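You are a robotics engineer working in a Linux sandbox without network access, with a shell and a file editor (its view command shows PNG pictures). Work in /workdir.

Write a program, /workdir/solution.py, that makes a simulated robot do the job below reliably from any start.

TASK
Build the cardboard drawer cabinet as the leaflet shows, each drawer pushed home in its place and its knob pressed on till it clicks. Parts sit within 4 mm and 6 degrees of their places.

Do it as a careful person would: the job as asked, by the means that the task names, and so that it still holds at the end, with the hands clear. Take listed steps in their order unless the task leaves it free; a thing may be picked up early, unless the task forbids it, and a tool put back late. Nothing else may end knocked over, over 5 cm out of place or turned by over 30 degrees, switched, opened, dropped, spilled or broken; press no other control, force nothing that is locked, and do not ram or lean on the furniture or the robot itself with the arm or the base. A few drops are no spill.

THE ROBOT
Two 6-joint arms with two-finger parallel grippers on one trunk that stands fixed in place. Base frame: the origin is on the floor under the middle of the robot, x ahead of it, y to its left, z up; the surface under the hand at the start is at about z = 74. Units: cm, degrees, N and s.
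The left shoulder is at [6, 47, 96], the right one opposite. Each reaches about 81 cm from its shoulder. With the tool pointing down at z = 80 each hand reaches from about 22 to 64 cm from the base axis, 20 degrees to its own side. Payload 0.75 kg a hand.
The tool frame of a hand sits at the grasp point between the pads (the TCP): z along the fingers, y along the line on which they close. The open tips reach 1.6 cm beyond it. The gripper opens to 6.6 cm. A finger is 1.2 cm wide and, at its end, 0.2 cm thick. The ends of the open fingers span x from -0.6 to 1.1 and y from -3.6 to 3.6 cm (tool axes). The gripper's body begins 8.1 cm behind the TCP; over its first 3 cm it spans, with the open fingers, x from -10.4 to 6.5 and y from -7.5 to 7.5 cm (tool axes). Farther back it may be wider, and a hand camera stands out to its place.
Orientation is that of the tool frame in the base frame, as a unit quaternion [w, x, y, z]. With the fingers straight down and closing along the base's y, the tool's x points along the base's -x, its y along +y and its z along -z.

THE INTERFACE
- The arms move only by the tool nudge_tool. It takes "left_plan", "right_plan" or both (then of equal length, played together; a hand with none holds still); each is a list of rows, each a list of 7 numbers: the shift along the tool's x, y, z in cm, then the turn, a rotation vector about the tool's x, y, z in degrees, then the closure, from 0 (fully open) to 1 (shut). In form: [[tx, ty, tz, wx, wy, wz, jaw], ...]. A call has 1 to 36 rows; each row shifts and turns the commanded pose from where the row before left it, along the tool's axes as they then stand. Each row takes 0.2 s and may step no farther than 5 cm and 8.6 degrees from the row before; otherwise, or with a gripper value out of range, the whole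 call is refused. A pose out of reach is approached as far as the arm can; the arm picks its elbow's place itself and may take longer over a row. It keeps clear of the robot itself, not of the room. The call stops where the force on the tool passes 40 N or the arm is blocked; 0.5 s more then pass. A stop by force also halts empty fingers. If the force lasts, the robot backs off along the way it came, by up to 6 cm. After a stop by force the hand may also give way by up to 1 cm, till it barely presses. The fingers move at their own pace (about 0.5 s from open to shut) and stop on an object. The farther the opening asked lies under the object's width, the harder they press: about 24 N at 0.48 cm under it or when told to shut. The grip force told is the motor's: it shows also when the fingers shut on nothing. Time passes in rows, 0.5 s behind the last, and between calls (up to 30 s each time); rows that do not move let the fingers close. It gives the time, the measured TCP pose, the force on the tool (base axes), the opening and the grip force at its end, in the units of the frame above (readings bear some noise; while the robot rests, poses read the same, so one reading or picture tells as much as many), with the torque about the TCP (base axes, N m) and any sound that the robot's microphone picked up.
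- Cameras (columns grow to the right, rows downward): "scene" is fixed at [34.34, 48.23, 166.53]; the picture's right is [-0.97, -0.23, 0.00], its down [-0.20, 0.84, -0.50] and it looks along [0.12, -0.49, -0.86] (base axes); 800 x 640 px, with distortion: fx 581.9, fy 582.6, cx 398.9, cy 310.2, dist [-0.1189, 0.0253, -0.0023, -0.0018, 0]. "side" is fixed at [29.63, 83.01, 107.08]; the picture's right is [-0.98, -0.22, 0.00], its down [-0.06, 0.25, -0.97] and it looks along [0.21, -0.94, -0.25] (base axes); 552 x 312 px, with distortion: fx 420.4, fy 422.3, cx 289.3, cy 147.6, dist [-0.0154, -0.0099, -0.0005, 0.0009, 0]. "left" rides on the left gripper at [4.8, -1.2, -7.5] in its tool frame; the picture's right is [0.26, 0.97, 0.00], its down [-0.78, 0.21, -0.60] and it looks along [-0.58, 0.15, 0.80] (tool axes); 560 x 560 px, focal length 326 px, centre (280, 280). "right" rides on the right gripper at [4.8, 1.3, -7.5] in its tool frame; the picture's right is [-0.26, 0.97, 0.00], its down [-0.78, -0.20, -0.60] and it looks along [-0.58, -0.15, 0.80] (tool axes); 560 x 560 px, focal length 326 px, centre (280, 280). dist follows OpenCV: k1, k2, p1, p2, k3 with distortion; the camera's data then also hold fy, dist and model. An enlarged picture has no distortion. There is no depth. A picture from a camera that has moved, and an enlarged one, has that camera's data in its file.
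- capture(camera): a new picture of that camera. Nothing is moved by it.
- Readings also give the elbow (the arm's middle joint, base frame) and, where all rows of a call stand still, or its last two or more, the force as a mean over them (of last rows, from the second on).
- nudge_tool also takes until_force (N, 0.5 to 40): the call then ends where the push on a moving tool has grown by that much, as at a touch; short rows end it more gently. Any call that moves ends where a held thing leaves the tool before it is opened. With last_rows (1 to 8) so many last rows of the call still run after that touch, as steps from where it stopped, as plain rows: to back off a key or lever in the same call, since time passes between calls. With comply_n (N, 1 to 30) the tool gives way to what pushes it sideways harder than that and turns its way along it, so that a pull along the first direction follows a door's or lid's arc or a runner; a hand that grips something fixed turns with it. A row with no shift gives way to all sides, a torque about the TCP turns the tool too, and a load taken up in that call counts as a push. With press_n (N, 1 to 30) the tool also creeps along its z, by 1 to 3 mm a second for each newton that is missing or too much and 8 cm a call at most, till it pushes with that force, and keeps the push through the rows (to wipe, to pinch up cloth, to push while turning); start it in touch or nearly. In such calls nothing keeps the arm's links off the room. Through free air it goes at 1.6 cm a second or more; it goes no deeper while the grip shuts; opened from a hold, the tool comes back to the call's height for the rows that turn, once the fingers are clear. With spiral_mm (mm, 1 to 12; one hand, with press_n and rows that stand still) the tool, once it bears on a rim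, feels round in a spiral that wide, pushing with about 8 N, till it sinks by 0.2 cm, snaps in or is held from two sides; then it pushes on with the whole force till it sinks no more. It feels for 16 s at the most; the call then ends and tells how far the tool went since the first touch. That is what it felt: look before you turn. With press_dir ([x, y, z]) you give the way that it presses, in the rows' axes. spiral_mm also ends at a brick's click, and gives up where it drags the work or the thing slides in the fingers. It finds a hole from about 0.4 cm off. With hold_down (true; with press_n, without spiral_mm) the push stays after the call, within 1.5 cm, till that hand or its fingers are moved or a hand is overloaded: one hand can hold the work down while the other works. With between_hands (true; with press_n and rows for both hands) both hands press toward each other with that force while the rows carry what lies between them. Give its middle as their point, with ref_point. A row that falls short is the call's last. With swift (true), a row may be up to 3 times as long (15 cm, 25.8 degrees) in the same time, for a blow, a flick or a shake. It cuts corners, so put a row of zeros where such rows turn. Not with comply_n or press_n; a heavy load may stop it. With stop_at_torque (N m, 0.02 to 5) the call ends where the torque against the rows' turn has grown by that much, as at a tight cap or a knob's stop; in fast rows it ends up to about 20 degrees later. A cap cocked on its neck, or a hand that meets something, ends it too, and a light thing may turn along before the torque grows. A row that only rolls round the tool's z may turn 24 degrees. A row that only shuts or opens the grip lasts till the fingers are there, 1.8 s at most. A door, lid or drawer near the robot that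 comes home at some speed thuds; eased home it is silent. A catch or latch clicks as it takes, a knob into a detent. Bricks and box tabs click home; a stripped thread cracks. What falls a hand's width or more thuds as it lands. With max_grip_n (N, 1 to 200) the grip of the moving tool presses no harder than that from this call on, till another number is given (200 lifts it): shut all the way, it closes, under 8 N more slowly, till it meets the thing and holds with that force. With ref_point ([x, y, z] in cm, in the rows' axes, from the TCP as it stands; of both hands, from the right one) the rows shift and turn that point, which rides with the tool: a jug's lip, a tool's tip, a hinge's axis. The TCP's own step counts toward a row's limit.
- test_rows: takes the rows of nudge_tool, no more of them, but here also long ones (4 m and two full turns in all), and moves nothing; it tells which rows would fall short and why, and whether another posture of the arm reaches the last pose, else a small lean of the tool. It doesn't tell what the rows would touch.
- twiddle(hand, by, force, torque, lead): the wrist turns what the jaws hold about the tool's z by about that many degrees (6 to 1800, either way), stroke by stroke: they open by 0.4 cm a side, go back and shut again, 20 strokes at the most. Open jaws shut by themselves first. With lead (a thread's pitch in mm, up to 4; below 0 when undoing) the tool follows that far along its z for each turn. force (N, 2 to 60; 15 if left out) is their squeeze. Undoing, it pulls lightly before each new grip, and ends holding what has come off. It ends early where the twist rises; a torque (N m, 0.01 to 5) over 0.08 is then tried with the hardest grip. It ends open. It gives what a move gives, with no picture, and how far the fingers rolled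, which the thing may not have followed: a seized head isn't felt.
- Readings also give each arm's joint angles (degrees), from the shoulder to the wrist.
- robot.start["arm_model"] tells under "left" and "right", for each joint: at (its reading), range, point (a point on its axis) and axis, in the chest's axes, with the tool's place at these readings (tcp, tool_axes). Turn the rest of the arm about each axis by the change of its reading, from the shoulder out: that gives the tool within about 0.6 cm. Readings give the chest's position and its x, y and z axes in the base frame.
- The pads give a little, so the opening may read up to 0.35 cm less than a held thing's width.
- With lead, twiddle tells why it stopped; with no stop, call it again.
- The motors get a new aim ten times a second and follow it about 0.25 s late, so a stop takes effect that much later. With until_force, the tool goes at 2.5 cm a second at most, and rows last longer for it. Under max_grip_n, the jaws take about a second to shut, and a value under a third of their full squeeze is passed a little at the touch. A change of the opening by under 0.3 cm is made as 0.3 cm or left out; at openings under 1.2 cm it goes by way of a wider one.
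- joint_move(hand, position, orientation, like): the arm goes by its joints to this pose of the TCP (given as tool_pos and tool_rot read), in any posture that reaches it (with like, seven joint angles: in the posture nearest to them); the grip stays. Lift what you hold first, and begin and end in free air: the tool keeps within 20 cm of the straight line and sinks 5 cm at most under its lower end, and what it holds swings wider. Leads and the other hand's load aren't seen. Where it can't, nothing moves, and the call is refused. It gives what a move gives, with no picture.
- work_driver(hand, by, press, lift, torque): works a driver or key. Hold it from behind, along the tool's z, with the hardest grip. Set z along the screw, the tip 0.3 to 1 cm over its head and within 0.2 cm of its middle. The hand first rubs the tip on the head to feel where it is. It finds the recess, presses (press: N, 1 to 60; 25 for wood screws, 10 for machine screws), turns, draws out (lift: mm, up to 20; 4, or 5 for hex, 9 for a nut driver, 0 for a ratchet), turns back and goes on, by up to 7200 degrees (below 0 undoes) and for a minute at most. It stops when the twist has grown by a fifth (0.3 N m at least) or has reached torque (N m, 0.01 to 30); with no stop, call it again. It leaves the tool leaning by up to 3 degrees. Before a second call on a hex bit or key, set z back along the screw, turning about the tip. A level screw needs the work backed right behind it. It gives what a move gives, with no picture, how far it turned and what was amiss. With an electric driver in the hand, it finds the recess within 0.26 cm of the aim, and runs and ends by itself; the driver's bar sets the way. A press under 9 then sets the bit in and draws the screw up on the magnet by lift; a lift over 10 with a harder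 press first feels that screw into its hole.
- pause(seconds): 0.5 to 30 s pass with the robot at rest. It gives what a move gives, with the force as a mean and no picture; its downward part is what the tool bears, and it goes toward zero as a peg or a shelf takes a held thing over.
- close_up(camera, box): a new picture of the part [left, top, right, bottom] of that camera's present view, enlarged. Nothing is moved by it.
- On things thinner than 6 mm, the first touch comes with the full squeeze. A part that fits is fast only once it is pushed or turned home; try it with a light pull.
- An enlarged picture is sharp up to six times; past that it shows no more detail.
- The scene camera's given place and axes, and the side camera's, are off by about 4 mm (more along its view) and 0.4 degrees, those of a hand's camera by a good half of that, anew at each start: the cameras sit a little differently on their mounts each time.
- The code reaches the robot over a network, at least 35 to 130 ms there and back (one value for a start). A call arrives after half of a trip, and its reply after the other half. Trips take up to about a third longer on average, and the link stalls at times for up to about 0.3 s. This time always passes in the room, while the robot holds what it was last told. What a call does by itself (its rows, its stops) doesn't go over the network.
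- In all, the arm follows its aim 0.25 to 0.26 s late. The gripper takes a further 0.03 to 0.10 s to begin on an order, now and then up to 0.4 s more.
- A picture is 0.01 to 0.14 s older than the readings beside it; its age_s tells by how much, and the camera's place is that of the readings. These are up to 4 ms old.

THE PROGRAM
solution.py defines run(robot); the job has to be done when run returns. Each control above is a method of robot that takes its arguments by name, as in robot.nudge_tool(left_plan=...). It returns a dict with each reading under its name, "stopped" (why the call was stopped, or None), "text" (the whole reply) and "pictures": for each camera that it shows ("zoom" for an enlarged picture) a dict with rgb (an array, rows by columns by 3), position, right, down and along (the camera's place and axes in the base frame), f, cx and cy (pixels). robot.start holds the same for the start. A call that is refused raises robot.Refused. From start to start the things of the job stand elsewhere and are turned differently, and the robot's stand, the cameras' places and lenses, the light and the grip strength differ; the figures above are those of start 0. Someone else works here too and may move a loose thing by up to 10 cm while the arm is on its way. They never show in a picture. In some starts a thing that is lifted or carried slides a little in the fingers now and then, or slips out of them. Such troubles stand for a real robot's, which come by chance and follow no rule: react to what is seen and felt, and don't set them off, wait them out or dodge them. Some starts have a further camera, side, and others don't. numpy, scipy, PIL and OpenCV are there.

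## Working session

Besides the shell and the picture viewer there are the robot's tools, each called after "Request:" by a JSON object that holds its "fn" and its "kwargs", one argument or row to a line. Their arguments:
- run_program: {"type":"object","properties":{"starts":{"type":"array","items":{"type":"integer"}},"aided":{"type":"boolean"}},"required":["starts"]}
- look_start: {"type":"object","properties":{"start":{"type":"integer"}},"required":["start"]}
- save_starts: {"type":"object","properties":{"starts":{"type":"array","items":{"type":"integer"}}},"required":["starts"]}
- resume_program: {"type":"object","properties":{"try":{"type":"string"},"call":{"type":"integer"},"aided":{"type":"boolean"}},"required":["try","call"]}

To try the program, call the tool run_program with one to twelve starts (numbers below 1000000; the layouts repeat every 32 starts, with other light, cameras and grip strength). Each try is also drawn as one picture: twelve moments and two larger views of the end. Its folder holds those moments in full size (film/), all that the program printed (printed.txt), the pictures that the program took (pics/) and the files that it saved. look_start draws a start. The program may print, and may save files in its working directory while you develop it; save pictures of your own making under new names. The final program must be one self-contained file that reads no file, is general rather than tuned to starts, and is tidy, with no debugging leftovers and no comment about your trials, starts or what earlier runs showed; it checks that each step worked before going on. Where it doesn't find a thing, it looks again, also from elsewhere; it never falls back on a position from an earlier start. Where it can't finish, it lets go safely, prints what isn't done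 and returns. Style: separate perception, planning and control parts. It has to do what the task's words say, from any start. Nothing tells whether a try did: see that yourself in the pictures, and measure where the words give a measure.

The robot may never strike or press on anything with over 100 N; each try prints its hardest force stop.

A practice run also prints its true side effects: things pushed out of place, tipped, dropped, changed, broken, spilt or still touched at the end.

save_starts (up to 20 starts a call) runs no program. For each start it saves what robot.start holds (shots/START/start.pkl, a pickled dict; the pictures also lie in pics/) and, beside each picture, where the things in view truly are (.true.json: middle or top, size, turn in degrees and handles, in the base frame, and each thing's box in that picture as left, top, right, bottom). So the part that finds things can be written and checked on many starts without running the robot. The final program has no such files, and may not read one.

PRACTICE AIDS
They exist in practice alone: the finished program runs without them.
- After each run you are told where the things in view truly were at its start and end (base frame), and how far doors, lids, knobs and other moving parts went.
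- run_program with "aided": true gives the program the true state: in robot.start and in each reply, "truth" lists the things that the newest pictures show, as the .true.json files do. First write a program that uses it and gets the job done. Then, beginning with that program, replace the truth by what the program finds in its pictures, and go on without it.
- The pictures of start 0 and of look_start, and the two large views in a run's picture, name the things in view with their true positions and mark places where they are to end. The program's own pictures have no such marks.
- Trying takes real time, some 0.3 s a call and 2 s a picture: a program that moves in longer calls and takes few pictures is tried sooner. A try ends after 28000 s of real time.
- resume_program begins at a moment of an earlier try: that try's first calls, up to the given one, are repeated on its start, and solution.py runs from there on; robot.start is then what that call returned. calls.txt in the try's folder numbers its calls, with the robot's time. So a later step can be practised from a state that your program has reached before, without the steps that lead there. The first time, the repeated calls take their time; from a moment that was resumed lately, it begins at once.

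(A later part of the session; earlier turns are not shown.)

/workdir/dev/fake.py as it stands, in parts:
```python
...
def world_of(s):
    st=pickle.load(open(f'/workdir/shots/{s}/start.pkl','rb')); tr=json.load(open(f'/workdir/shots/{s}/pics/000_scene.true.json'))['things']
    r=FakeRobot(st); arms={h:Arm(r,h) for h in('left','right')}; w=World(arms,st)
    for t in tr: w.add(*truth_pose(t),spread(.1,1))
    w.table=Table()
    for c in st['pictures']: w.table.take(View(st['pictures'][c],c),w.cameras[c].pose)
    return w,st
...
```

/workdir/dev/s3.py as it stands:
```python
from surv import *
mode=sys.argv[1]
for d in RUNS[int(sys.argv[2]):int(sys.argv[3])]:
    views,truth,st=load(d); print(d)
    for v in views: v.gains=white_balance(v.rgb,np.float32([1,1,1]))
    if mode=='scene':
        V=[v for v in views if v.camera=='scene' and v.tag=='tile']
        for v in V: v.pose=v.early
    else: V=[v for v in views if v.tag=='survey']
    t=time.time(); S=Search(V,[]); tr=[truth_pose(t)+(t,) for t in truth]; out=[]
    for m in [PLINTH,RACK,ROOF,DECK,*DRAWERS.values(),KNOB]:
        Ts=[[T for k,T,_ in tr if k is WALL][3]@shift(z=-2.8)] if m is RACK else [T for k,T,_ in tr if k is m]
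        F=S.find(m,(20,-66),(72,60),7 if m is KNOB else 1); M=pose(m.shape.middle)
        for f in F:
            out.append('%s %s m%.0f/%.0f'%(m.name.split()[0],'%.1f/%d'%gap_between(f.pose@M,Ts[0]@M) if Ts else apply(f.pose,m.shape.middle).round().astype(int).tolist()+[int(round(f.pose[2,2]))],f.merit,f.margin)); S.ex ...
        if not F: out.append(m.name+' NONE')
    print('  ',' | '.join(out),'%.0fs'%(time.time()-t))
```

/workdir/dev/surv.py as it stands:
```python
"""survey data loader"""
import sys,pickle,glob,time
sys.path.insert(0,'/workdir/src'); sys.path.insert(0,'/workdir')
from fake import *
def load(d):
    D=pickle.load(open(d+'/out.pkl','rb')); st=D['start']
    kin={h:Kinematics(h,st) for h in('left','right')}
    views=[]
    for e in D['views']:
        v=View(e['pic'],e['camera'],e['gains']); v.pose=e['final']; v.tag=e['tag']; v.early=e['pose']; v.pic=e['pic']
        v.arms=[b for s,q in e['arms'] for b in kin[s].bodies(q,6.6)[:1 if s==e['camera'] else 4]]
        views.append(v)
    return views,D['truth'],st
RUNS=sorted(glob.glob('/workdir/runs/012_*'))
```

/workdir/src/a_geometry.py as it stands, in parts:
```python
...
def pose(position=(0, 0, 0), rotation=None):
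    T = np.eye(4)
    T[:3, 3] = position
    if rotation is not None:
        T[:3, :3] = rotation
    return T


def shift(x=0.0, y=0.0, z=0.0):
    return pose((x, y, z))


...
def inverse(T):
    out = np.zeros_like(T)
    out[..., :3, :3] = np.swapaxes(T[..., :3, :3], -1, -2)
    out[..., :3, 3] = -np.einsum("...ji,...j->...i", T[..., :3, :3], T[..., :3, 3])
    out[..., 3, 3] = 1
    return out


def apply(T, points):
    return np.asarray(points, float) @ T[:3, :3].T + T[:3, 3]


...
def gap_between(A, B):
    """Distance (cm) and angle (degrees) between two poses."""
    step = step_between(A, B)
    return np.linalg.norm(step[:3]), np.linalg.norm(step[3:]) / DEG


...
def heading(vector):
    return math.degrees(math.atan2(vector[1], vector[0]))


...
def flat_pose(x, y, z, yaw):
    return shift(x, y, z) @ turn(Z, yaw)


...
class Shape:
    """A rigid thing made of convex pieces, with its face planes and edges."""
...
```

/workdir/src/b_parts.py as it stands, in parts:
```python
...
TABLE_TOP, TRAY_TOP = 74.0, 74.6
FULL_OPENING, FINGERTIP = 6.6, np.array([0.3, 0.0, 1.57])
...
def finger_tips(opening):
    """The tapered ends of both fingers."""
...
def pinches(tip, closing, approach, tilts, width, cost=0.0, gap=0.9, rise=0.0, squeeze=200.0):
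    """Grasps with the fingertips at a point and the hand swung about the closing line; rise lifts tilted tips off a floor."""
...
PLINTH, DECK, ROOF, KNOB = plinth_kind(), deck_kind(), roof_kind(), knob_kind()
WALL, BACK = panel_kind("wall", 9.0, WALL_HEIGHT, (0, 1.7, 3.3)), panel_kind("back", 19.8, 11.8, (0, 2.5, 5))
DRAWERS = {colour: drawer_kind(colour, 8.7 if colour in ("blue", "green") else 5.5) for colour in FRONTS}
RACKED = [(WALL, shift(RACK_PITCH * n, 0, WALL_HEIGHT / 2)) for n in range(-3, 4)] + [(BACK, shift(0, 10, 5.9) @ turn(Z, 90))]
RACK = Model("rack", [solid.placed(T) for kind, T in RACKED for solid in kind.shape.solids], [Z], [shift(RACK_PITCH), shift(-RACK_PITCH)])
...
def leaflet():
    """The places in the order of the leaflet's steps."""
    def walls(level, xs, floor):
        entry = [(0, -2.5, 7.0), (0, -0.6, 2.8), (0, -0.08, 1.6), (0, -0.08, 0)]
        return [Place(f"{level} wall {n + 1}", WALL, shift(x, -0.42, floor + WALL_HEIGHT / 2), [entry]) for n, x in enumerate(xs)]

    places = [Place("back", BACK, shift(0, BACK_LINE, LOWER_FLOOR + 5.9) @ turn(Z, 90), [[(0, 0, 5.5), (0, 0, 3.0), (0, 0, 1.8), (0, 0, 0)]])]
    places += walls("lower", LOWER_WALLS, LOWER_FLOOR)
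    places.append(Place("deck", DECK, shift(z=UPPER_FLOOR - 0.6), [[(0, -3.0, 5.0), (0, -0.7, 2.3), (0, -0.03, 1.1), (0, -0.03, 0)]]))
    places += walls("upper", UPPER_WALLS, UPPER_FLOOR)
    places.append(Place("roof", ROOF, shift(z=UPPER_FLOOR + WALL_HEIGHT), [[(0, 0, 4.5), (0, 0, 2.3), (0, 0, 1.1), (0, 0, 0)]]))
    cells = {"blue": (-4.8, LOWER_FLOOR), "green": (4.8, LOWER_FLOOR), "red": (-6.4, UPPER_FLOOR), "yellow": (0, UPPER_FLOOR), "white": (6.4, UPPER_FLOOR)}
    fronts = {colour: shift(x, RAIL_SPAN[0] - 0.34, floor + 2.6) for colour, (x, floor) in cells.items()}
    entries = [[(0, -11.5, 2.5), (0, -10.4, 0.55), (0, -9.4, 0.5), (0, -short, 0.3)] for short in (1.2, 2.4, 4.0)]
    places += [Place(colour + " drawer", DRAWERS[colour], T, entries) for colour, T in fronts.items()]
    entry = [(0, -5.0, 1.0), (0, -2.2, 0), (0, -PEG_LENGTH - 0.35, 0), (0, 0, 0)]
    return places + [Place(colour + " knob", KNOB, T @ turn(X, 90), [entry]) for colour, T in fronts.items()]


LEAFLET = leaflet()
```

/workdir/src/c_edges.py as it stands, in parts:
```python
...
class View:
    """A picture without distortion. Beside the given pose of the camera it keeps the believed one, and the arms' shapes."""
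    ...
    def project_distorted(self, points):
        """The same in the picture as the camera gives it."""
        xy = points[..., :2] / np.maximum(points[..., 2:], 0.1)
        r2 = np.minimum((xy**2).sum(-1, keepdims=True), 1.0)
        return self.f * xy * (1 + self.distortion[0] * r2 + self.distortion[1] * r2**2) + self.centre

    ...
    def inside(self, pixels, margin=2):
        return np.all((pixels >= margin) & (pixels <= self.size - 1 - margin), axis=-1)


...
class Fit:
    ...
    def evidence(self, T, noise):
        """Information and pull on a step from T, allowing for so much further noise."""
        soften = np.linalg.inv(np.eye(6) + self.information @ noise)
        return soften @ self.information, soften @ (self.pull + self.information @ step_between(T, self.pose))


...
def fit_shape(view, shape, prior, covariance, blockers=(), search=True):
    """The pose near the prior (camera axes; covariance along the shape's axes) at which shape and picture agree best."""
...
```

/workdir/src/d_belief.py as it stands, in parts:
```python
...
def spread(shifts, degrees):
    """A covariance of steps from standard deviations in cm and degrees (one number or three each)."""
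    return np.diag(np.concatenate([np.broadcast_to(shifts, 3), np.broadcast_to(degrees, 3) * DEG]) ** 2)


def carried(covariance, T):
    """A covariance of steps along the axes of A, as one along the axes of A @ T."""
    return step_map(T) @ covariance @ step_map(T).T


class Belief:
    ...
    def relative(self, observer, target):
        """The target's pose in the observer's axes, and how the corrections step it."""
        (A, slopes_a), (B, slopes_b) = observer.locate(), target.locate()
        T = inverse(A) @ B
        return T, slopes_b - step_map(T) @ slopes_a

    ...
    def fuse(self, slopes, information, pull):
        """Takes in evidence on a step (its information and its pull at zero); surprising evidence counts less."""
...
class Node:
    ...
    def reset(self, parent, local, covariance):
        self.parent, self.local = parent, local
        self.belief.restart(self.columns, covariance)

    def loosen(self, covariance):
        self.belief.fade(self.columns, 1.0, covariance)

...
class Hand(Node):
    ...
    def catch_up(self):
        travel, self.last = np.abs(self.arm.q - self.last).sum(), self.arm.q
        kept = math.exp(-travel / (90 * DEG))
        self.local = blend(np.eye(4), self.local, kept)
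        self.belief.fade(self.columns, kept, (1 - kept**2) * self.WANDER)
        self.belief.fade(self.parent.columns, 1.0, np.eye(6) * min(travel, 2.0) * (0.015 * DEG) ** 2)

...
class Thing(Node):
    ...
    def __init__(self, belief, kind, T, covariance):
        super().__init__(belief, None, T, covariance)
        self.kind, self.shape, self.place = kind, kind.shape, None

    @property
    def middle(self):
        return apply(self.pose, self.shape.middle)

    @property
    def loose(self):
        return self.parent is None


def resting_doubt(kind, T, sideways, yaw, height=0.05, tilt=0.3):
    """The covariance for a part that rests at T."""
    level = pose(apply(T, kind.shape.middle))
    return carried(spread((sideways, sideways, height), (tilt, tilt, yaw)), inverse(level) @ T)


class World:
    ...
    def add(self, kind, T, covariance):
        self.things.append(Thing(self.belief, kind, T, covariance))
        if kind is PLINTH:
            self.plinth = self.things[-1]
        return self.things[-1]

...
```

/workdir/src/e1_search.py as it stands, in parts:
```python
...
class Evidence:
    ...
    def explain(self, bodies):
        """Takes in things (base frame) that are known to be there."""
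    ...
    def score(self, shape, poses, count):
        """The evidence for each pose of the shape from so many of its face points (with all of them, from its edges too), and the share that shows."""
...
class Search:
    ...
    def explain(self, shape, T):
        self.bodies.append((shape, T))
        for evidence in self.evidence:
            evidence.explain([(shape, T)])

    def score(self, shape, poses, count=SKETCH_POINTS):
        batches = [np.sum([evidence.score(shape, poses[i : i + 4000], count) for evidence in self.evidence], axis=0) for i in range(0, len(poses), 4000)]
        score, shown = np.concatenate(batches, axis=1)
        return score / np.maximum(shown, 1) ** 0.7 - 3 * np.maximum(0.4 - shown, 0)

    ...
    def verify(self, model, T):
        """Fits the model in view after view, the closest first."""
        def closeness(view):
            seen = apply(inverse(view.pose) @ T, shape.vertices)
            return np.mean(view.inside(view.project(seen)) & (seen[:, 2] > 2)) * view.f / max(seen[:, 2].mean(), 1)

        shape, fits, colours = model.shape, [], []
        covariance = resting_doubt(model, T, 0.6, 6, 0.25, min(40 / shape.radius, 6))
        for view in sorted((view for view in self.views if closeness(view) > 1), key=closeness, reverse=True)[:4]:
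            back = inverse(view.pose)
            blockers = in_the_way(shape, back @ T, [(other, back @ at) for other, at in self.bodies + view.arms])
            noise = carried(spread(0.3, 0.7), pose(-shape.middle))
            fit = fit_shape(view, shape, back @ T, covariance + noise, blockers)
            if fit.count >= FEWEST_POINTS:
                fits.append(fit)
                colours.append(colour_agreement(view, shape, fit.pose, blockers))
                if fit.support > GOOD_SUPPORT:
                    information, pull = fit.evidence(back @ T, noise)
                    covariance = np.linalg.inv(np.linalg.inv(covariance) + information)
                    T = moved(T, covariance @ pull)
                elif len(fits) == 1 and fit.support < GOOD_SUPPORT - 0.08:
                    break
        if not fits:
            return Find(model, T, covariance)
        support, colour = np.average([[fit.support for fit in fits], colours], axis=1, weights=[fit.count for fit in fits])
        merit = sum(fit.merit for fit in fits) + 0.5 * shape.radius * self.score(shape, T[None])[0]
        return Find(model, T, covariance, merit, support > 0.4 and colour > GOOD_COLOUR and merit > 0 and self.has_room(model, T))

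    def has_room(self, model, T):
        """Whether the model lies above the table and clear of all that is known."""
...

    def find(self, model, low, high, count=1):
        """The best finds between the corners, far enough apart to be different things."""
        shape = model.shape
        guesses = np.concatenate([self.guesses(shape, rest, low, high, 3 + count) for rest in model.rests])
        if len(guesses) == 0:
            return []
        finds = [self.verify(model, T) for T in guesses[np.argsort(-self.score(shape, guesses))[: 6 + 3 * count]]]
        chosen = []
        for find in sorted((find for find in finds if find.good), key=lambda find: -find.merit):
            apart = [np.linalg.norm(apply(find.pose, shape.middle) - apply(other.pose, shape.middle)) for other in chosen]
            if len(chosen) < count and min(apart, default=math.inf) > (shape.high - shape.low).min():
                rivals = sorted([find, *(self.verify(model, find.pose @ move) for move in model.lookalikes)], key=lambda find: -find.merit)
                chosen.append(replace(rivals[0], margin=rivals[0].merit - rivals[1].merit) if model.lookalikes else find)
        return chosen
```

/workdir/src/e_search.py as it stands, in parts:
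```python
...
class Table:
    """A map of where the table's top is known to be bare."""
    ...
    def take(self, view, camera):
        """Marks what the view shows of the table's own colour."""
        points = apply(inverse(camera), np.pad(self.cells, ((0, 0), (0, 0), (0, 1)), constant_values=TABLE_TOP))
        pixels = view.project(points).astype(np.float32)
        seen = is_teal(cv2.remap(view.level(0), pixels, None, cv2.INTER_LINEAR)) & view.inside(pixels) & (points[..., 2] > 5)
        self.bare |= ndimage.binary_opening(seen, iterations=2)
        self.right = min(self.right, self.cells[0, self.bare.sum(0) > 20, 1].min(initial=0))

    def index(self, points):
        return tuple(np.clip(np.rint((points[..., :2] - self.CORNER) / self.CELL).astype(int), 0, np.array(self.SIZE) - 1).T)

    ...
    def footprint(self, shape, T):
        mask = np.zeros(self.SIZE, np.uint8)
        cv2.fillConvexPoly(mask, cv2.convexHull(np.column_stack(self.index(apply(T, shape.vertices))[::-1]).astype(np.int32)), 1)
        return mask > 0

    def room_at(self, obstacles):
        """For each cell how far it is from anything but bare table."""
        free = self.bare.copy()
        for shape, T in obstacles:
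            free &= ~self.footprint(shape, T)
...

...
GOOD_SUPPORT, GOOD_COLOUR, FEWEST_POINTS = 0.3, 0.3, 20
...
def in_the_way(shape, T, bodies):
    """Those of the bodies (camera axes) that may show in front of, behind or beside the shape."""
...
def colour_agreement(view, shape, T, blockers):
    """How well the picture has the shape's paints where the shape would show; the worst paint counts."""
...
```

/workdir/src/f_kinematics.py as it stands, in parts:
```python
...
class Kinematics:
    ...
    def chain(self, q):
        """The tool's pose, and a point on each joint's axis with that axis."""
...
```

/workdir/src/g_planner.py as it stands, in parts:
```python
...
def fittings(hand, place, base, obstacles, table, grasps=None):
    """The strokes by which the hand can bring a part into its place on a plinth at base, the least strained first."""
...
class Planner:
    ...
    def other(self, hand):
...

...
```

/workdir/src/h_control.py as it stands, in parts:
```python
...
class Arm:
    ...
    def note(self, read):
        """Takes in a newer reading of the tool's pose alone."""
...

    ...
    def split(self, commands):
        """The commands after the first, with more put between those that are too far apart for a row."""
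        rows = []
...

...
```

```bash
cd /workdir; python - <<'E'
s=open('src/e1_search.py').read()
a=s.index('    def find(')
s=s[:a]+'''    def find(self, model, low, high):
        """The best find between the corners, or None."""
        guesses = np.concatenate([self.guesses(model.shape, rest, low, high, 5) for rest in model.rests])
        if len(guesses) == 0:
            return None
        finds = [self.verify(model, T) for T in guesses[np.argsort(-self.score(model.shape, guesses))[:10]]]
        best = max((find for find in finds if find.good), key=lambda find: find.merit, default=None)
        if best is None or not model.lookalikes:
            return best
        rivals = sorted([best, *(self.verify(model, best.pose @ move) for move in model.lookalikes)], key=lambda find: -find.merit)
        return replace(rivals[0], margin=rivals[0].merit - rivals[1].merit)

    def find_all(self, models, low, high):
        """Yields as many of the models as can be found, the clearest first; each one found helps to find the rest."""
        models, progress = list(models), True
        while models and progress:
            large = [model for model in models if model.shape.radius > 2]
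            finds = [self.find(model, low, high) for model in dict.fromkeys(large if progress is True and large else models)]
            finds = sorted(filter(None, finds), key=lambda find: -find.merit / find.model.shape.radius)
            progress = bool(finds) or (progress is True and 0 < len(large) < len(models) and "small ones")
            for find in finds:
                if find is finds[0] or (find.merit > 5 * find.model.shape.radius and self.has_room(find.model, find.pose)):
                    models.remove(find.model)
                    self.explain(find.model.shape, find.pose)
                    yield find
'''
# simpler progress logic
a=s.index('    def find_all(')
s=s[:a]+'''    def find_all(self, models, low, high):
        """Yields as many of the models as can be found, the clearest first; each one found helps to find the rest."""
        models = list(models)
        while finds := [find for model in dict.fromkeys(models) if (find := self.find(model, low, high))]:
            finds.sort(key=lambda find: -find.merit / find.model.shape.radius)
            for find in finds:
                if find is finds[0] or (find.merit > 5 * find.model.shape.radius and self.has_room(find.model, find.pose)):
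                    models.remove(find.model)
                    self.explain(find.model.shape, find.pose)
                    yield find
'''
open('src/e1_search.py','w').write(s)
s=open('dev/s3.py').read()
a=s.index("    for m in [PLINTH")
s=s[:a]+'''    for f in itertools.chain(S.find_all([PLINTH,RACK,ROOF,DECK,*DRAWERS.values()],(20,-66),(72,50)),S.find_all([KNOB]*5,(20,-66),(72,50))):
        m=f.model; Ts=[[T for k,T,_ in tr if k is WALL][3]@shift(z=-2.8)] if m is RACK else [T for k,T,_ in tr if k is m]; M=pose(m.shape.middle)
        out.append('%s %s m%.0f/%.0f'%(m.name.split()[0],'%.1f/%d'%gap_between(f.pose@M,Ts[0]@M) if Ts else apply(f.pose,m.shape.middle).round().astype(int).tolist()+[int(round(f.pose[2,2]))],f.merit,f.margin))
    print('  ',len(out),' | '.join(out),'%.0fs'%(time.time()-t))
'''
open('dev/s3.py','w').write(s)
E
cd dev; export OMP_NUM_THREADS=1 OPENBLAS_NUM_THREADS=1; (python s3.py scene 0 4 > /tmp/a.txt & python s3.py scene 4 8 > /tmp/b.txt; wait); cat /tmp/a.txt /tmp/b.txt
```

```text
/workdir/runs/012_start0
   14 plinth 0.9/0 m253/235 | white 1.3/0 m66/29 | green 1.7/0 m71/40 | roof 1.0/1 m116/2 | deck 0.8/0 m107/20 | rack 0.6/1 m124/66 | yellow 1.6/8 m44/24 | red 1.3/0 m31/13 | blue 1.6/0 m32/21 | knob [35, -34, 75, 1] m10/7 | knob [35, -22, 75, 1] m9/6 | knob [31, -42, 75, -1] m7/3 | knob [36, -49, 75, 1] m6/3 | knob [40, -43, 75, 1] m4/2 40s
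/workdir/runs/012_start12
   14 plinth 1.1/0 m255/253 | white 1.2/1 m66/16 | deck 1.4/1 m123/23 | rack 1.4/1 m142/25 | roof 1.0/179 m92/0 | red 1.4/0 m39/24 | green 1.3/0 m41/27 | yellow 2.0/118 m33/9 | blue 1.2/0 m32/22 | knob [37, -17, 75, 1] m15/10 | knob [37, -21, 75, 1] m14/5 | knob [36, -38, 75, 1] m10/4 | knob [37, -30, 75, 1] m10/4 | knob [36, -43, 75, 1] m10/3 38s
/workdir/runs/012_start14
   14 plinth 0.3/0 m249/243 | deck 0.6/3 m190/30 | red 0.9/0 m71/12 | green 0.6/0 m73/41 | rack 0.5/0 m121/50 | roof 0.6/179 m86/2 | white 0.7/1 m37/5 | blue 0.6/0 m25/6 | yellow 1.2/0 m22/7 | knob [37, -27, 75, 1] m13/7 | knob [52, -48, 75, 1] m10/6 | knob [30, -36, 75, 1] m9/6 | knob [29, -41, 75, 1] m9/6 | knob [30, -35, 76, 1] m5/4 43s
/workdir/runs/012_start24
   14 plinth 0.7/0 m247/222 | deck 0.6/0 m131/41 | white 1.2/6 m50/17 | roof 0.6/179 m94/2 | yellow 0.5/0 m40/11 | rack 0.6/0 m97/23 | red 1.0/0 m31/23 | green 0.5/0 m69/51 | blue 1.3/1 m24/8 | knob [49, -27, 75, 1] m11/6 | knob [34, -19, 75, 1] m10/8 | knob [72, 0, 75, 1] m5/5 | knob [29, -27, 76, 1] m3/1 | knob [71, -2, 75, 0] m2/5 44s
/workdir/runs/012_start3
   14 plinth 1.4/0 m319/253 | white 1.6/118 m82/37 | green 2.0/0 m77/61 | yellow 1.6/0 m58/21 | rack 1.7/1 m116/35 | red 1.8/1 m41/0 | blue 1.8/0 m44/36 | roof 1.9/1 m82/5 | deck 1.8/0 m88/18 | knob [32, -22, 75, 1] m14/9 | knob [34, -37, 75, 1] m11/6 | knob [32, -30, 75, 1] m10/6 | knob [33, -40, 75, 1] m10/6 | knob [22, -15, 75, 0] m1/2 42s
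/workdir/runs/012_start31
   14 plinth 1.0/1 m267/248 | green 1.4/1 m99/61 | white 0.9/9 m87/20 | red 0.9/1 m61/23 | roof 1.0/0 m130/2 | deck 0.7/0 m108/39 | rack 1.1/1 m138/62 | yellow 0.7/118 m39/1 | blue 1.1/0 m41/5 | knob [52, -21, 75, 1] m15/11 | knob [30, -36, 75, 1] m11/7 | knob [37, -28, 75, 1] m11/6 | knob [32, -40, 75, 1] m10/5 | knob [31, -52, 75, -1] m8/3 38s
/workdir/runs/012_start5
   14 plinth 1.6/0 m265/231 | white 1.7/8 m61/25 | green 2.4/0 m65/39 | roof 1.4/0 m119/3 | rack 1.4/1 m144/48 | red 2.0/0 m49/18 | deck 1.8/0 m83/19 | yellow 2.0/8 m34/21 | blue 2.4/0 m36/28 | knob [33, -35, 75, 1] m10/5 | knob [43, -28, 76, 1] m9/6 | knob [25, -48, 76, -1] m7/3 | knob [31, -54, 75, 1] m6/3 | knob [24, -13, 75, 0] m3/8 31s
/workdir/runs/012_start7
   14 plinth 0.5/0 m246/147 | deck 0.8/0 m161/37 | white 0.7/1 m58/20 | green 0.6/0 m57/29 | roof 0.5/179 m99/3 | rack 1.1/0 m87/52 | red 0.6/1 m29/9 | blue 1.0/1 m31/15 | yellow 0.6/0 m23/7 | knob [34, -24, 76, 1] m10/8 | knob [30, -30, 75, 1] m9/6 | knob [30, -55, 75, -1] m6/3 | knob [71, -38, 75, 1] m2/2 | knob [30, -39, 76, -1] m2/inf 57s
```

```bash
cd /workdir; cat > src/e2_eyes.py <<'E'
from e1_search import *  # dev

# =============================================================================
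# Perception, part 5: taking pictures and updating the belief from them
# =============================================================================

WORK_AREA = np.array([[19.0, -68.0], [71.0, 56.0]])


@dataclass
class Sight:
    """What one picture says of a thing: whether enough of it is in view, whether it is there, and the fit."""

    in_view: bool
    found: bool
    fit: Fit
    colour: float = 0.0


class Eyes:
    def __init__(self, robot, world):
        self.robot, self.world = robot, world
        self.gains = {name: view.gains for name, view in world.lenses.items()}
        self.fixed = [name for name in world.cameras if name not in world.hands]

    def shoot(self, camera, points=None, margin=2.0):
        """A new view from the camera; with points, enlarged round them. None if they are out of its sight."""
        world = self.world
        if points is None:
            picture = self.robot.capture(camera=camera)["pictures"][camera]
        else:
            lens, seen = world.lenses[camera], apply(inverse(world.cameras[camera].pose), points)
            pixels = lens.project_distorted(seen)
            if np.mean(lens.inside(pixels) & (seen[:, 2] > 2)) < 0.2:
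                return None
            low, high = pixels.min(0).clip(0, lens.size), pixels.max(0).clip(0, lens.size)
            half = lens.size / 2 * np.clip(((high - low + 2 * margin * lens.f / seen[:, 2].mean()) / lens.size).max(), 1 / 6, 1)
            middle = np.clip((low + high) / 2, half, lens.size - half)
            box = [int(v) for v in (*np.ceil(middle - half), *np.floor(middle + half))]
            picture = self.robot.close_up(camera=camera, box=box)["pictures"]["zoom"]
        view = View(picture, camera, self.gains[camera])
        self.gains[camera] = (2 * self.gains[camera] + view.gains) / 3
        if camera in world.hands:
            world.hands[camera].arm.note(view.given @ inverse(world.mounts[camera]))
        for hand in world.hands.values():
            hand.catch_up()
        return self.restamp(view)

    def restamp(self, view):
        """Gives a view that was just taken the camera's and the arms' poses as they are now believed."""
        view.pose = self.world.cameras[view.camera].pose
        view.arms = [body for hand in self.world.hands.values() for body in hand.bodies()[: 1 if hand.side == view.camera else 4]]
        return view

    def overview(self, cameras, area):
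        """Enlarged views from fixed cameras that together cover an area of the table."""
        (x0, y0), (x1, y1) = area
        cuts = np.linspace(y0, y1, 2 + int((y1 - y0) / 44))
        tiles = [np.mgrid[x0:x1:4j, a:b:4j, TABLE_TOP : TABLE_TOP + 8 : 2j].reshape(3, -1).T for a, b in itertools.pairwise(cuts)]
        return list(filter(None, [self.shoot(camera, tile, 1.0) for camera in cameras for tile in tiles]))

    def blockers(self, view, thing):
        """All else that may hide the thing, in the camera's axes."""
        world = self.world
        others = [other for other in world.things if other is not thing]
        if thing.place is None:
            bodies = [(other.shape, other.pose) for other in others if other.place is None]
        else:
            bodies = [(other.kind.shape, other.pose) for other in others]
        back = inverse(view.pose)
        return [(shape, back @ T) for shape, T in bodies + view.arms]

    def sight(self, view, thing, doubt=None):
        """Fits the thing near where it is believed to be (within the given doubt, or the belief's), without changing the belief."""
        belief = self.world.belief
        T, slopes = belief.relative(self.world.cameras[view.camera], thing)
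        doubt = (belief.doubt(slopes) if doubt is None else doubt) + carried(spread(0.06, 0.3), pose(-thing.shape.middle))
        blockers = in_the_way(thing.shape, T, self.blockers(self.restamp(view), thing))
        fit = fit_shape(view, thing.shape, T, doubt, blockers)
        if fit.count < FEWEST_POINTS:
            return Sight(False, False, fit)
        colour = colour_agreement(view, thing.shape, fit.pose, blockers)
        return Sight(True, fit.support > GOOD_SUPPORT and colour > GOOD_COLOUR, fit, colour)

    def accept(self, view, node, fit, middle, floor=1.0):
        belief = self.world.belief
        T, slopes = belief.relative(self.world.cameras[view.camera], node)
        surprise = belief.fuse(slopes, *fit.evidence(T, floor**2 * carried(spread(0.025, 0.12), pose(-middle))))
        self.restamp(view)
        return surprise

    def check(self, view, thing, doubt=None):
        """Updates the belief if the thing shows where it should."""
        sight = self.sight(view, thing, doubt)
        if sight.found:
            self.accept(view, thing, sight.fit, thing.shape.middle)
            if not thing.certain and self.tell_apart(view, thing, sight.fit):
                return self.check(view, thing, doubt)
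        return sight

    def check_widely(self, view, thing, leeway):
        """Like check, but a thing that fits badly may have shifted by the leeway (a covariance)."""
        first = self.sight(view, thing)
        if first.in_view and not (first.found and first.fit.support > 0.55):
            _, slopes = self.world.belief.relative(self.world.cameras[view.camera], thing)
            second = self.sight(view, thing, self.world.belief.doubt(slopes) + leeway)
            if second.found and second.fit.support > max(first.fit.support + 0.08, 0.42):
                thing.loosen(leeway)
                first = second
        if first.found:
            self.accept(view, thing, first.fit, thing.shape.middle)
            if not thing.certain and self.tell_apart(view, thing, first.fit):
                return self.check(view, thing)
        return first

    def tell_apart(self, view, thing, fit):
        """Weighs the fit against the thing's look-alikes. Turns the thing round, and says so, if one of them is better."""
        shape = thing.shape
        blockers = in_the_way(shape, fit.pose, self.blockers(view, thing))
        doubt = carried(spread(0.15, 1.5), pose(-shape.middle))
        leads = [fit_shape(view, shape, fit.pose @ move, doubt, blockers).merit - fit.merit for move in thing.kind.lookalikes]
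        clear = min(1.1 * shape.radius, 7.0)
        thing.certain = max(leads) < -clear
        if max(leads) < 0.6 * clear or view is thing.turned_in:
            return False
        thing.turned_in = view
        thing.shift_by(thing.kind.lookalikes[np.argmax(leads)], doubt)
        return True

    def check_fingers(self, view):
        """Learns from the open fingers how the hand's camera sits."""
        hand = self.world.hands[view.camera]
        T, slopes = self.world.belief.relative(self.world.cameras[view.camera], hand)
        fit = fit_shape(view, Shape(finger_tips(hand.arm.opening)), T, self.world.belief.doubt(slopes) + spread(0.03, 0.1))
        if fit.support > 0.35:
            self.accept(view, hand, fit, FINGERTIP, 2.0)

    def observe(self, camera, things, around=None):
        """Checks the things in one new picture; a fixed camera's is enlarged round the given points, or the things."""
        points = np.concatenate([apply(thing.pose, thing.shape.vertices) for thing in things]) if around is None else around
        view = self.shoot(camera, points if camera in self.fixed else None)
        return [view is not None and self.check(view, thing).found for thing in things]

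    def look_for(self, models, views, area):
        """Searches the views for the models and adds what is found to the world."""
        world = self.world
        for view in views:
            view.pose = world.cameras[view.camera].pose if view.camera in self.fixed else view.pose
        search = Search(views, world.obstacles())
        for group in ([model for model in models if model is not KNOB], [model for model in models if model is KNOB]):
            for find in search.find_all(group, *area):
                for kind, T in RACKED if find.model is RACK else [(find.model, np.eye(4))]:
                    self.adopt(kind, find.pose @ T, carried(find.covariance, T), find.margin, views)

    def adopt(self, kind, T, covariance, margin, views):
        """Adds a part that was found. What fixed cameras alone have seen of it shares their error."""
        near = covariance + carried(spread(0.15, 1.0), pose(-kind.shape.middle))
        fixed = all(view.camera in self.fixed for view in views)
        if kind is PLINTH:
            T, near = flat_pose(*T[:2, 3], TABLE_TOP, heading(T[:3, 0])), resting_doubt(kind, T, 0.6, 1.5)
        thing = self.world.add(kind, T, near + resting_doubt(kind, T, 2.0 if fixed else 0.3, 1.0))
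        thing.certain = not kind.lookalikes or (margin > min(4 * kind.shape.radius, 14) and kind is not ROOF)
        for view in views if fixed else ():
            self.check(view, thing, near)
E
python - <<'E'
s=open('src/d_belief.py').read()
s=s.replace('''        self.kind, self.shape, self.place = kind, kind.shape, None
''','''        self.kind, self.shape, self.place = kind, kind.shape, None
        self.certain, self.turned_in = True, None

    def shift_by(self, move, added):
        """Takes the thing to lie at a pose that is given in its own axes."""
        self.reset(self.parent, self.local @ move, carried(self.belief.covariance[self.columns, self.columns], move) + added)

    def detach(self, parent, covariance):
        """Leaves the thing where it is, but from now on with another parent."""
        self.reset(parent, self.pose if parent is None else inverse(parent.pose) @ self.pose, covariance)
''')
open('src/d_belief.py','w').write(s)
s=open('src/e1_search.py').read()
s=s.replace("colour > GOOD_COLOUR and merit > 0 and","colour > GOOD_COLOUR and merit > 5.5 and")
open('src/e1_search.py','w').write(s)
s=open('src/b_parts.py').read()
s=s.replace("entries = [[(0, -11.5, 2.5), (0, -10.4, 0.55), (0, -9.4, 0.5), (0, -short, 0.3)] for short in (1.2, 2.4, 4.0)]","entries = [[(0, -11.5, 2.5), (0, -10.4, 0.55), (0, -9.5, 0.5), (0, -short, 0.15 + 0.04 * short)] for short in (0, 1.4, 2.6, 4.0)]")
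s+='''PUSHES = pinches((0, 0, 0), X, Y, range(-60, 61, 10), 2.4, gap=0, rise=0.55)
HOLDS = [g for x in (-6.5, 0, 6.5) for closing in (X, Y) for g in pinches((x, -3.2, 0.6), closing, -Z, range(-40, 41, 10), 0.0, 0.1 * abs(x), gap=0, rise=0.5)]
'''
open('src/b_parts.py','w').write(s)
E
cat > src/g2_site.py <<'E'
from g_planner import *  # dev

# =============================================================================
# Planning, part 3: where on the table to build
# =============================================================================


def rehearse(world, site, limit):
    """The strain of fitting the parts with the plinth at the site, as long as it stays under the limit."""
    total = 0.0
    waiting = [thing for thing in world.things if thing is not world.plinth]
    for n in sorted(range(len(LEAFLET)), key=lambda n: LEAFLET[n].kind not in DRAWERS.values()):
        place, later = LEAFLET[n], [other.kind for other in LEAFLET[n + 1 :]]
        obstacles = [(PLINTH.shape, site)] + [(other.kind.shape, site @ other.pose) for other in LEAFLET[:n]]
        obstacles += [(thing.kind.shape, thing.pose) for thing in waiting if thing.kind in later]
        costs = []
        for hand in sorted(world.hands.values(), key=lambda hand: (hand.side == "left") != (place.kind in (WALL, BACK, ROOF))):
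            stroke = next(fittings(hand, place, site, obstacles, world.table), None)
            costs.append(math.inf if stroke is None else stroke.cost + 3.0 * len(costs))
            if min(costs) < 4:
                break
        total += min(costs)
        if total > limit:
            return math.inf
    return total
E
cd dev; cat > site1.py <<'E'
from surv import *
from g2_site import *
d=RUNS[int(sys.argv[1])]; s=int(d.split('start')[1]); w,st=world_of(s)
views,truth,_=load(d); w.table=Table()
for v in views: w.table.take(v,v.pose)
w.table.bare|=ndimage.binary_dilation(w.table.footprint(PLINTH.shape,w.plinth.pose),iterations=1)
room=w.table.room_at(w.obstacles([w.plinth]))
print(s)
for az in (170,185,200,215,230,245,260):
    for x in (38,42,46,50,54):
        row=[]
        for y in (-14,-11,-8,-5,-2,1):
            S=flat_pose(x,y,74,az+90); r=room[w.table.index(apply(S,PLINTH.points))].min()
            if r<0.6: row.append('   . '); continue
            row.append('%5.0f'%rehearse(w,S,90))
        if any('.' not in r for r in row): print(az,x,*row,flush=True)
E
export OMP_NUM_THREADS=1 OPENBLAS_NUM_THREADS=1; time (python site1.py 0 > /tmp/a.txt & python site1.py 6 > /tmp/b.txt; wait); paste /tmp/a.txt /tmp/b.txt
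```

```text
0	5
170 38    .     .     .    inf   inf   inf	170 38    .     .    inf   inf    .     . 
170 42    .     .     .    inf   inf   inf	170 42    .     .    inf   inf    .     . 
170 46    .     .     .    inf   inf    . 	170 46    .     .    inf    .     .     . 
170 50    .     .     .     31    28    . 	170 50    .     38    34    .     .     . 
170 54    .     .     .     35    38    . 	170 54    .     41    39    .     .     . 
185 38    .     .    inf   inf   inf   inf	185 38    .     .    inf   inf    .     . 
185 42    .     .    inf   inf   inf   inf	185 42    .     .    inf    .     .     . 
185 46    .     .     .    inf   inf    . 	185 46   inf   inf   inf   inf    .     . 
185 50    .     .     35    32    29    . 	185 50   inf   inf    37    .     .     . 
185 54    .     .     39    35    32    . 	185 54   inf   inf    39    35    .     . 
200 38    .     .     .    inf   inf   inf	200 42    .     .    inf    .     .     . 
200 42    .     .     .    inf   inf   inf	200 46    .    inf   inf    .     .     . 
200 46    .     .     .    inf   inf    . 	200 50   inf   inf   inf   inf    .     . 
200 50    .     .     .     34    31    . 	200 54    .    inf   inf    .     .     . 
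200 54    .     .     .    inf    36    . 	215 38    .     .    inf    .     .     . 
215 38    .     .     .    inf   inf   inf	215 42    .    inf   inf   inf    .     . 
215 42    .     .     .    inf   inf   inf	215 46    .    inf   inf   inf    .     . 
215 46    .     .     .     35    33    30	215 50    .    inf   inf    .     .     . 
215 50    .     .     .    inf   inf    . 	215 54    .    inf   inf    .     .     . 
215 54    .     .     .    inf   inf    . 	230 38    .    inf   inf   inf    .     . 
230 38    .     .    inf   inf   inf   inf	230 42   inf   inf   inf   inf    .     . 
230 42    .     .    inf   inf   inf   inf	230 46   inf   inf   inf   inf    .     . 
230 46    .     .    inf   inf   inf   inf	230 50   inf   inf   inf   inf    .     . 
230 50    .     .    inf   inf   inf   inf	230 54   inf   inf   inf   inf    .     . 
230 54    .     .     .    inf   inf    . 	245 38    .    inf   inf   inf    .     . 
245 38    .     .    inf   inf   inf   inf	245 42   inf   inf   inf   inf    .     . 
245 42    .     .    inf   inf   inf   inf	245 46   inf   inf   inf   inf    .     . 
245 46    .     .    inf   inf   inf   inf	245 50   inf   inf   inf   inf    .     . 
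245 50    .     .    inf   inf   inf   inf	245 54   inf   inf   inf   inf    .     . 
245 54    .     .    inf   inf   inf   inf	260 38    .    inf   inf   inf   inf    . 
260 38    .    inf   inf   inf   inf   inf	260 42   inf   inf   inf   inf   inf    . 
260 42    .    inf   inf   inf   inf   inf	260 46   inf   inf   inf   inf   inf    . 
260 46    .    inf   inf   inf   inf   inf	260 50   inf   inf   inf   inf   inf    . 
260 50    .     .    inf   inf   inf   inf	260 54   inf   inf   inf   inf   inf    . 
260 54    .     .    inf   inf   inf   inf	
real	0m47.030s
user	1m26.735s
sys	0m0.325s
```

```bash
cd /workdir; ls -la . src dev; wc -l src/*.py dev/*.py
```

```text
.:
total 52
drwxr-xr-x  9 agent agent 4096 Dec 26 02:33 .
drwxr-xr-x 22 root  root  4096 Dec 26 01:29 ..
drwxr-xr-x  3 agent agent 4096 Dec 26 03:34 dev
-rw-r--r--  1 agent agent  760 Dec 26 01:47 mont.py
drwxr-xr-x  2 agent agent 4096 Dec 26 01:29 pics
-rw-r--r--  1 agent agent  759 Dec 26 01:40 rect_leaf.py
drwxr-xr-x 34 agent agent 4096 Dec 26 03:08 runs
drwxr-xr-x 34 agent agent 4096 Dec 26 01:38 shots
-rw-r--r--  1 agent agent 3216 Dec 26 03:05 solution.py
drwxr-xr-x  3 agent agent 4096 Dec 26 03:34 src
drwxr-xr-x  3 agent agent 4096 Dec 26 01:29 start0
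drwxr-xr-x  2 agent agent 4096 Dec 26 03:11 v

dev:
total 147008
drwxr-xr-x 3 agent agent      4096 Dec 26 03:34 .
drwxr-xr-x 9 agent agent      4096 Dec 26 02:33 ..
drwxr-xr-x 2 agent agent      4096 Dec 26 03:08 __pycache__
-rw-r--r-- 1 agent agent       403 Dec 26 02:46 a7.py
-rw-r--r-- 1 agent agent      1409 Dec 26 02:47 a7b.py
-rw-r--r-- 1 agent agent       517 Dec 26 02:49 a8.py
-rw-r--r-- 1 agent agent       678 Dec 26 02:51 a9.py
-rw-r--r-- 1 agent agent      1002 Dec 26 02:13 c6.py
-rw-r--r-- 1 agent agent  22063634 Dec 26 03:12 col.pkl
-rw-r--r-- 1 agent agent      1890 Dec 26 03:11 col1.py
-rw-r--r-- 1 agent agent       682 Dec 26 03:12 col2.py
-rw-r--r-- 1 agent agent      1271 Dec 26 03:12 col3.py
-rw-r--r-- 1 agent agent      2145 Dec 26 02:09 e6.py
-rw-r--r-- 1 agent agent      2156 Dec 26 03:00 fake.py
-rw-r--r-- 1 agent agent       990 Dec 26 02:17 g2.py
-rw-r--r-- 1 agent agent      1870 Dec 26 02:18 g3.py
-rw-r--r-- 1 agent agent      2385 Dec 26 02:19 g4.py
-rw-r--r-- 1 agent agent      1784 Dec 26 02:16 g_drawer.py
-rw-r--r-- 1 agent agent      1349 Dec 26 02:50 g_finger.py
-rw-r--r-- 1 agent agent      1605 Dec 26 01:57 g_plinth.py
-rw-r--r-- 1 agent agent      2343 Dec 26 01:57 gfit.py
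-rw-r--r-- 1 agent agent      3265 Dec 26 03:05 hooks.py
-rw-r--r-- 1 agent agent       176 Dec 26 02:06 l6.py
-rw-r--r-- 1 agent agent         0 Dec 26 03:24 log.txt
-rw-r--r-- 1 agent agent      1481 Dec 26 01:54 m1.py
-rw-r--r-- 1 agent agent      1127 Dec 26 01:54 meas.py
-rw-r--r-- 1 agent agent 128316834 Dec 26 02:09 p6.pkl
-rw-r--r-- 1 agent agent      2163 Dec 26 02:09 p6.py
-rw-r--r-- 1 agent agent       546 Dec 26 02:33 pl9.py
-rw-r--r-- 1 agent agent       822 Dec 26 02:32 plot.py
-rw-r--r-- 1 agent agent      1605 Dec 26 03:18 s1.py
-rw-r--r-- 1 agent agent      1595 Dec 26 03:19 s2.py
-rw-r--r-- 1 agent agent      1011 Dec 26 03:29 s3.py
-rw-r--r-- 1 agent agent      1536 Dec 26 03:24 s4.py
-rw-r--r-- 1 agent agent      1622 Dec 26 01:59 simple.py
-rw-r--r-- 1 agent agent       732 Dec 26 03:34 site1.py
-rw-r--r-- 1 agent agent       618 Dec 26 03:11 surv.py
-rw-r--r-- 1 agent agent       601 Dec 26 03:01 t1.py
-rw-r--r-- 1 agent agent       683 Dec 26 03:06 t2.py
-rw-r--r-- 1 agent agent      1617 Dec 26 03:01 why.py

src:
total 144
drwxr-xr-x 3 agent agent  4096 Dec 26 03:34 .
drwxr-xr-x 9 agent agent  4096 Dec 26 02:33 ..
drwxr-xr-x 2 agent agent  4096 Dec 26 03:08 __pycache__
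-rw-r--r-- 1 agent agent  8035 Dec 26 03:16 a_geometry.py
-rw-r--r-- 1 agent agent 14492 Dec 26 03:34 b_parts.py
-rw-r--r-- 1 agent agent 14524 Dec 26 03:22 c_edges.py
-rw-r--r-- 1 agent agent  8189 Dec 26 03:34 d_belief.py
-rw-r--r-- 1 agent agent 15065 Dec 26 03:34 e1_search.py
-rw-r--r-- 1 agent agent  8995 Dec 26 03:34 e2_eyes.py
-rw-r--r-- 1 agent agent  4708 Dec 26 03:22 e_search.py
-rw-r--r-- 1 agent agent  4937 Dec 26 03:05 f_kinematics.py
-rw-r--r-- 1 agent agent  1333 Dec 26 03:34 g2_site.py
-rw-r--r-- 1 agent agent 20792 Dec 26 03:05 g_planner.py
-rw-r--r-- 1 agent agent  6333 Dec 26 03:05 h_control.py
-rw-r--r-- 1 agent agent  2947 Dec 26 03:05 i_motion.py
   223 src/a_geometry.py
   250 src/b_parts.py
   270 src/c_edges.py
   201 src/d_belief.py
   261 src/e1_search.py
   164 src/e2_eyes.py
   100 src/e_search.py
    90 src/f_kinematics.py
    25 src/g2_site.py
   369 src/g_planner.py
   131 src/h_control.py
    69 src/i_motion.py
     9 dev/a7.py
    23 dev/a7b.py
     7 dev/a8.py
    12 dev/a9.py
    16 dev/c6.py
    28 dev/col1.py
    12 dev/col2.py
    24 dev/col3.py
    27 dev/e6.py
    38 dev/fake.py
    15 dev/g2.py
    35 dev/g3.py
    35 dev/g4.py
    27 dev/g_drawer.py
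    24 dev/g_finger.py
    24 dev/g_plinth.py
    37 dev/gfit.py
    50 dev/hooks.py
     4 dev/l6.py
    19 dev/m1.py
    21 dev/meas.py
    33 dev/p6.py
    10 dev/pl9.py
    11 dev/plot.py
    20 dev/s1.py
    25 dev/s2.py
    14 dev/s3.py
    25 dev/s4.py
    33 dev/simple.py
    16 dev/site1.py
    14 dev/surv.py
     9 dev/t1.py
    10 dev/t2.py
    20 dev/why.py
  2880 total
```

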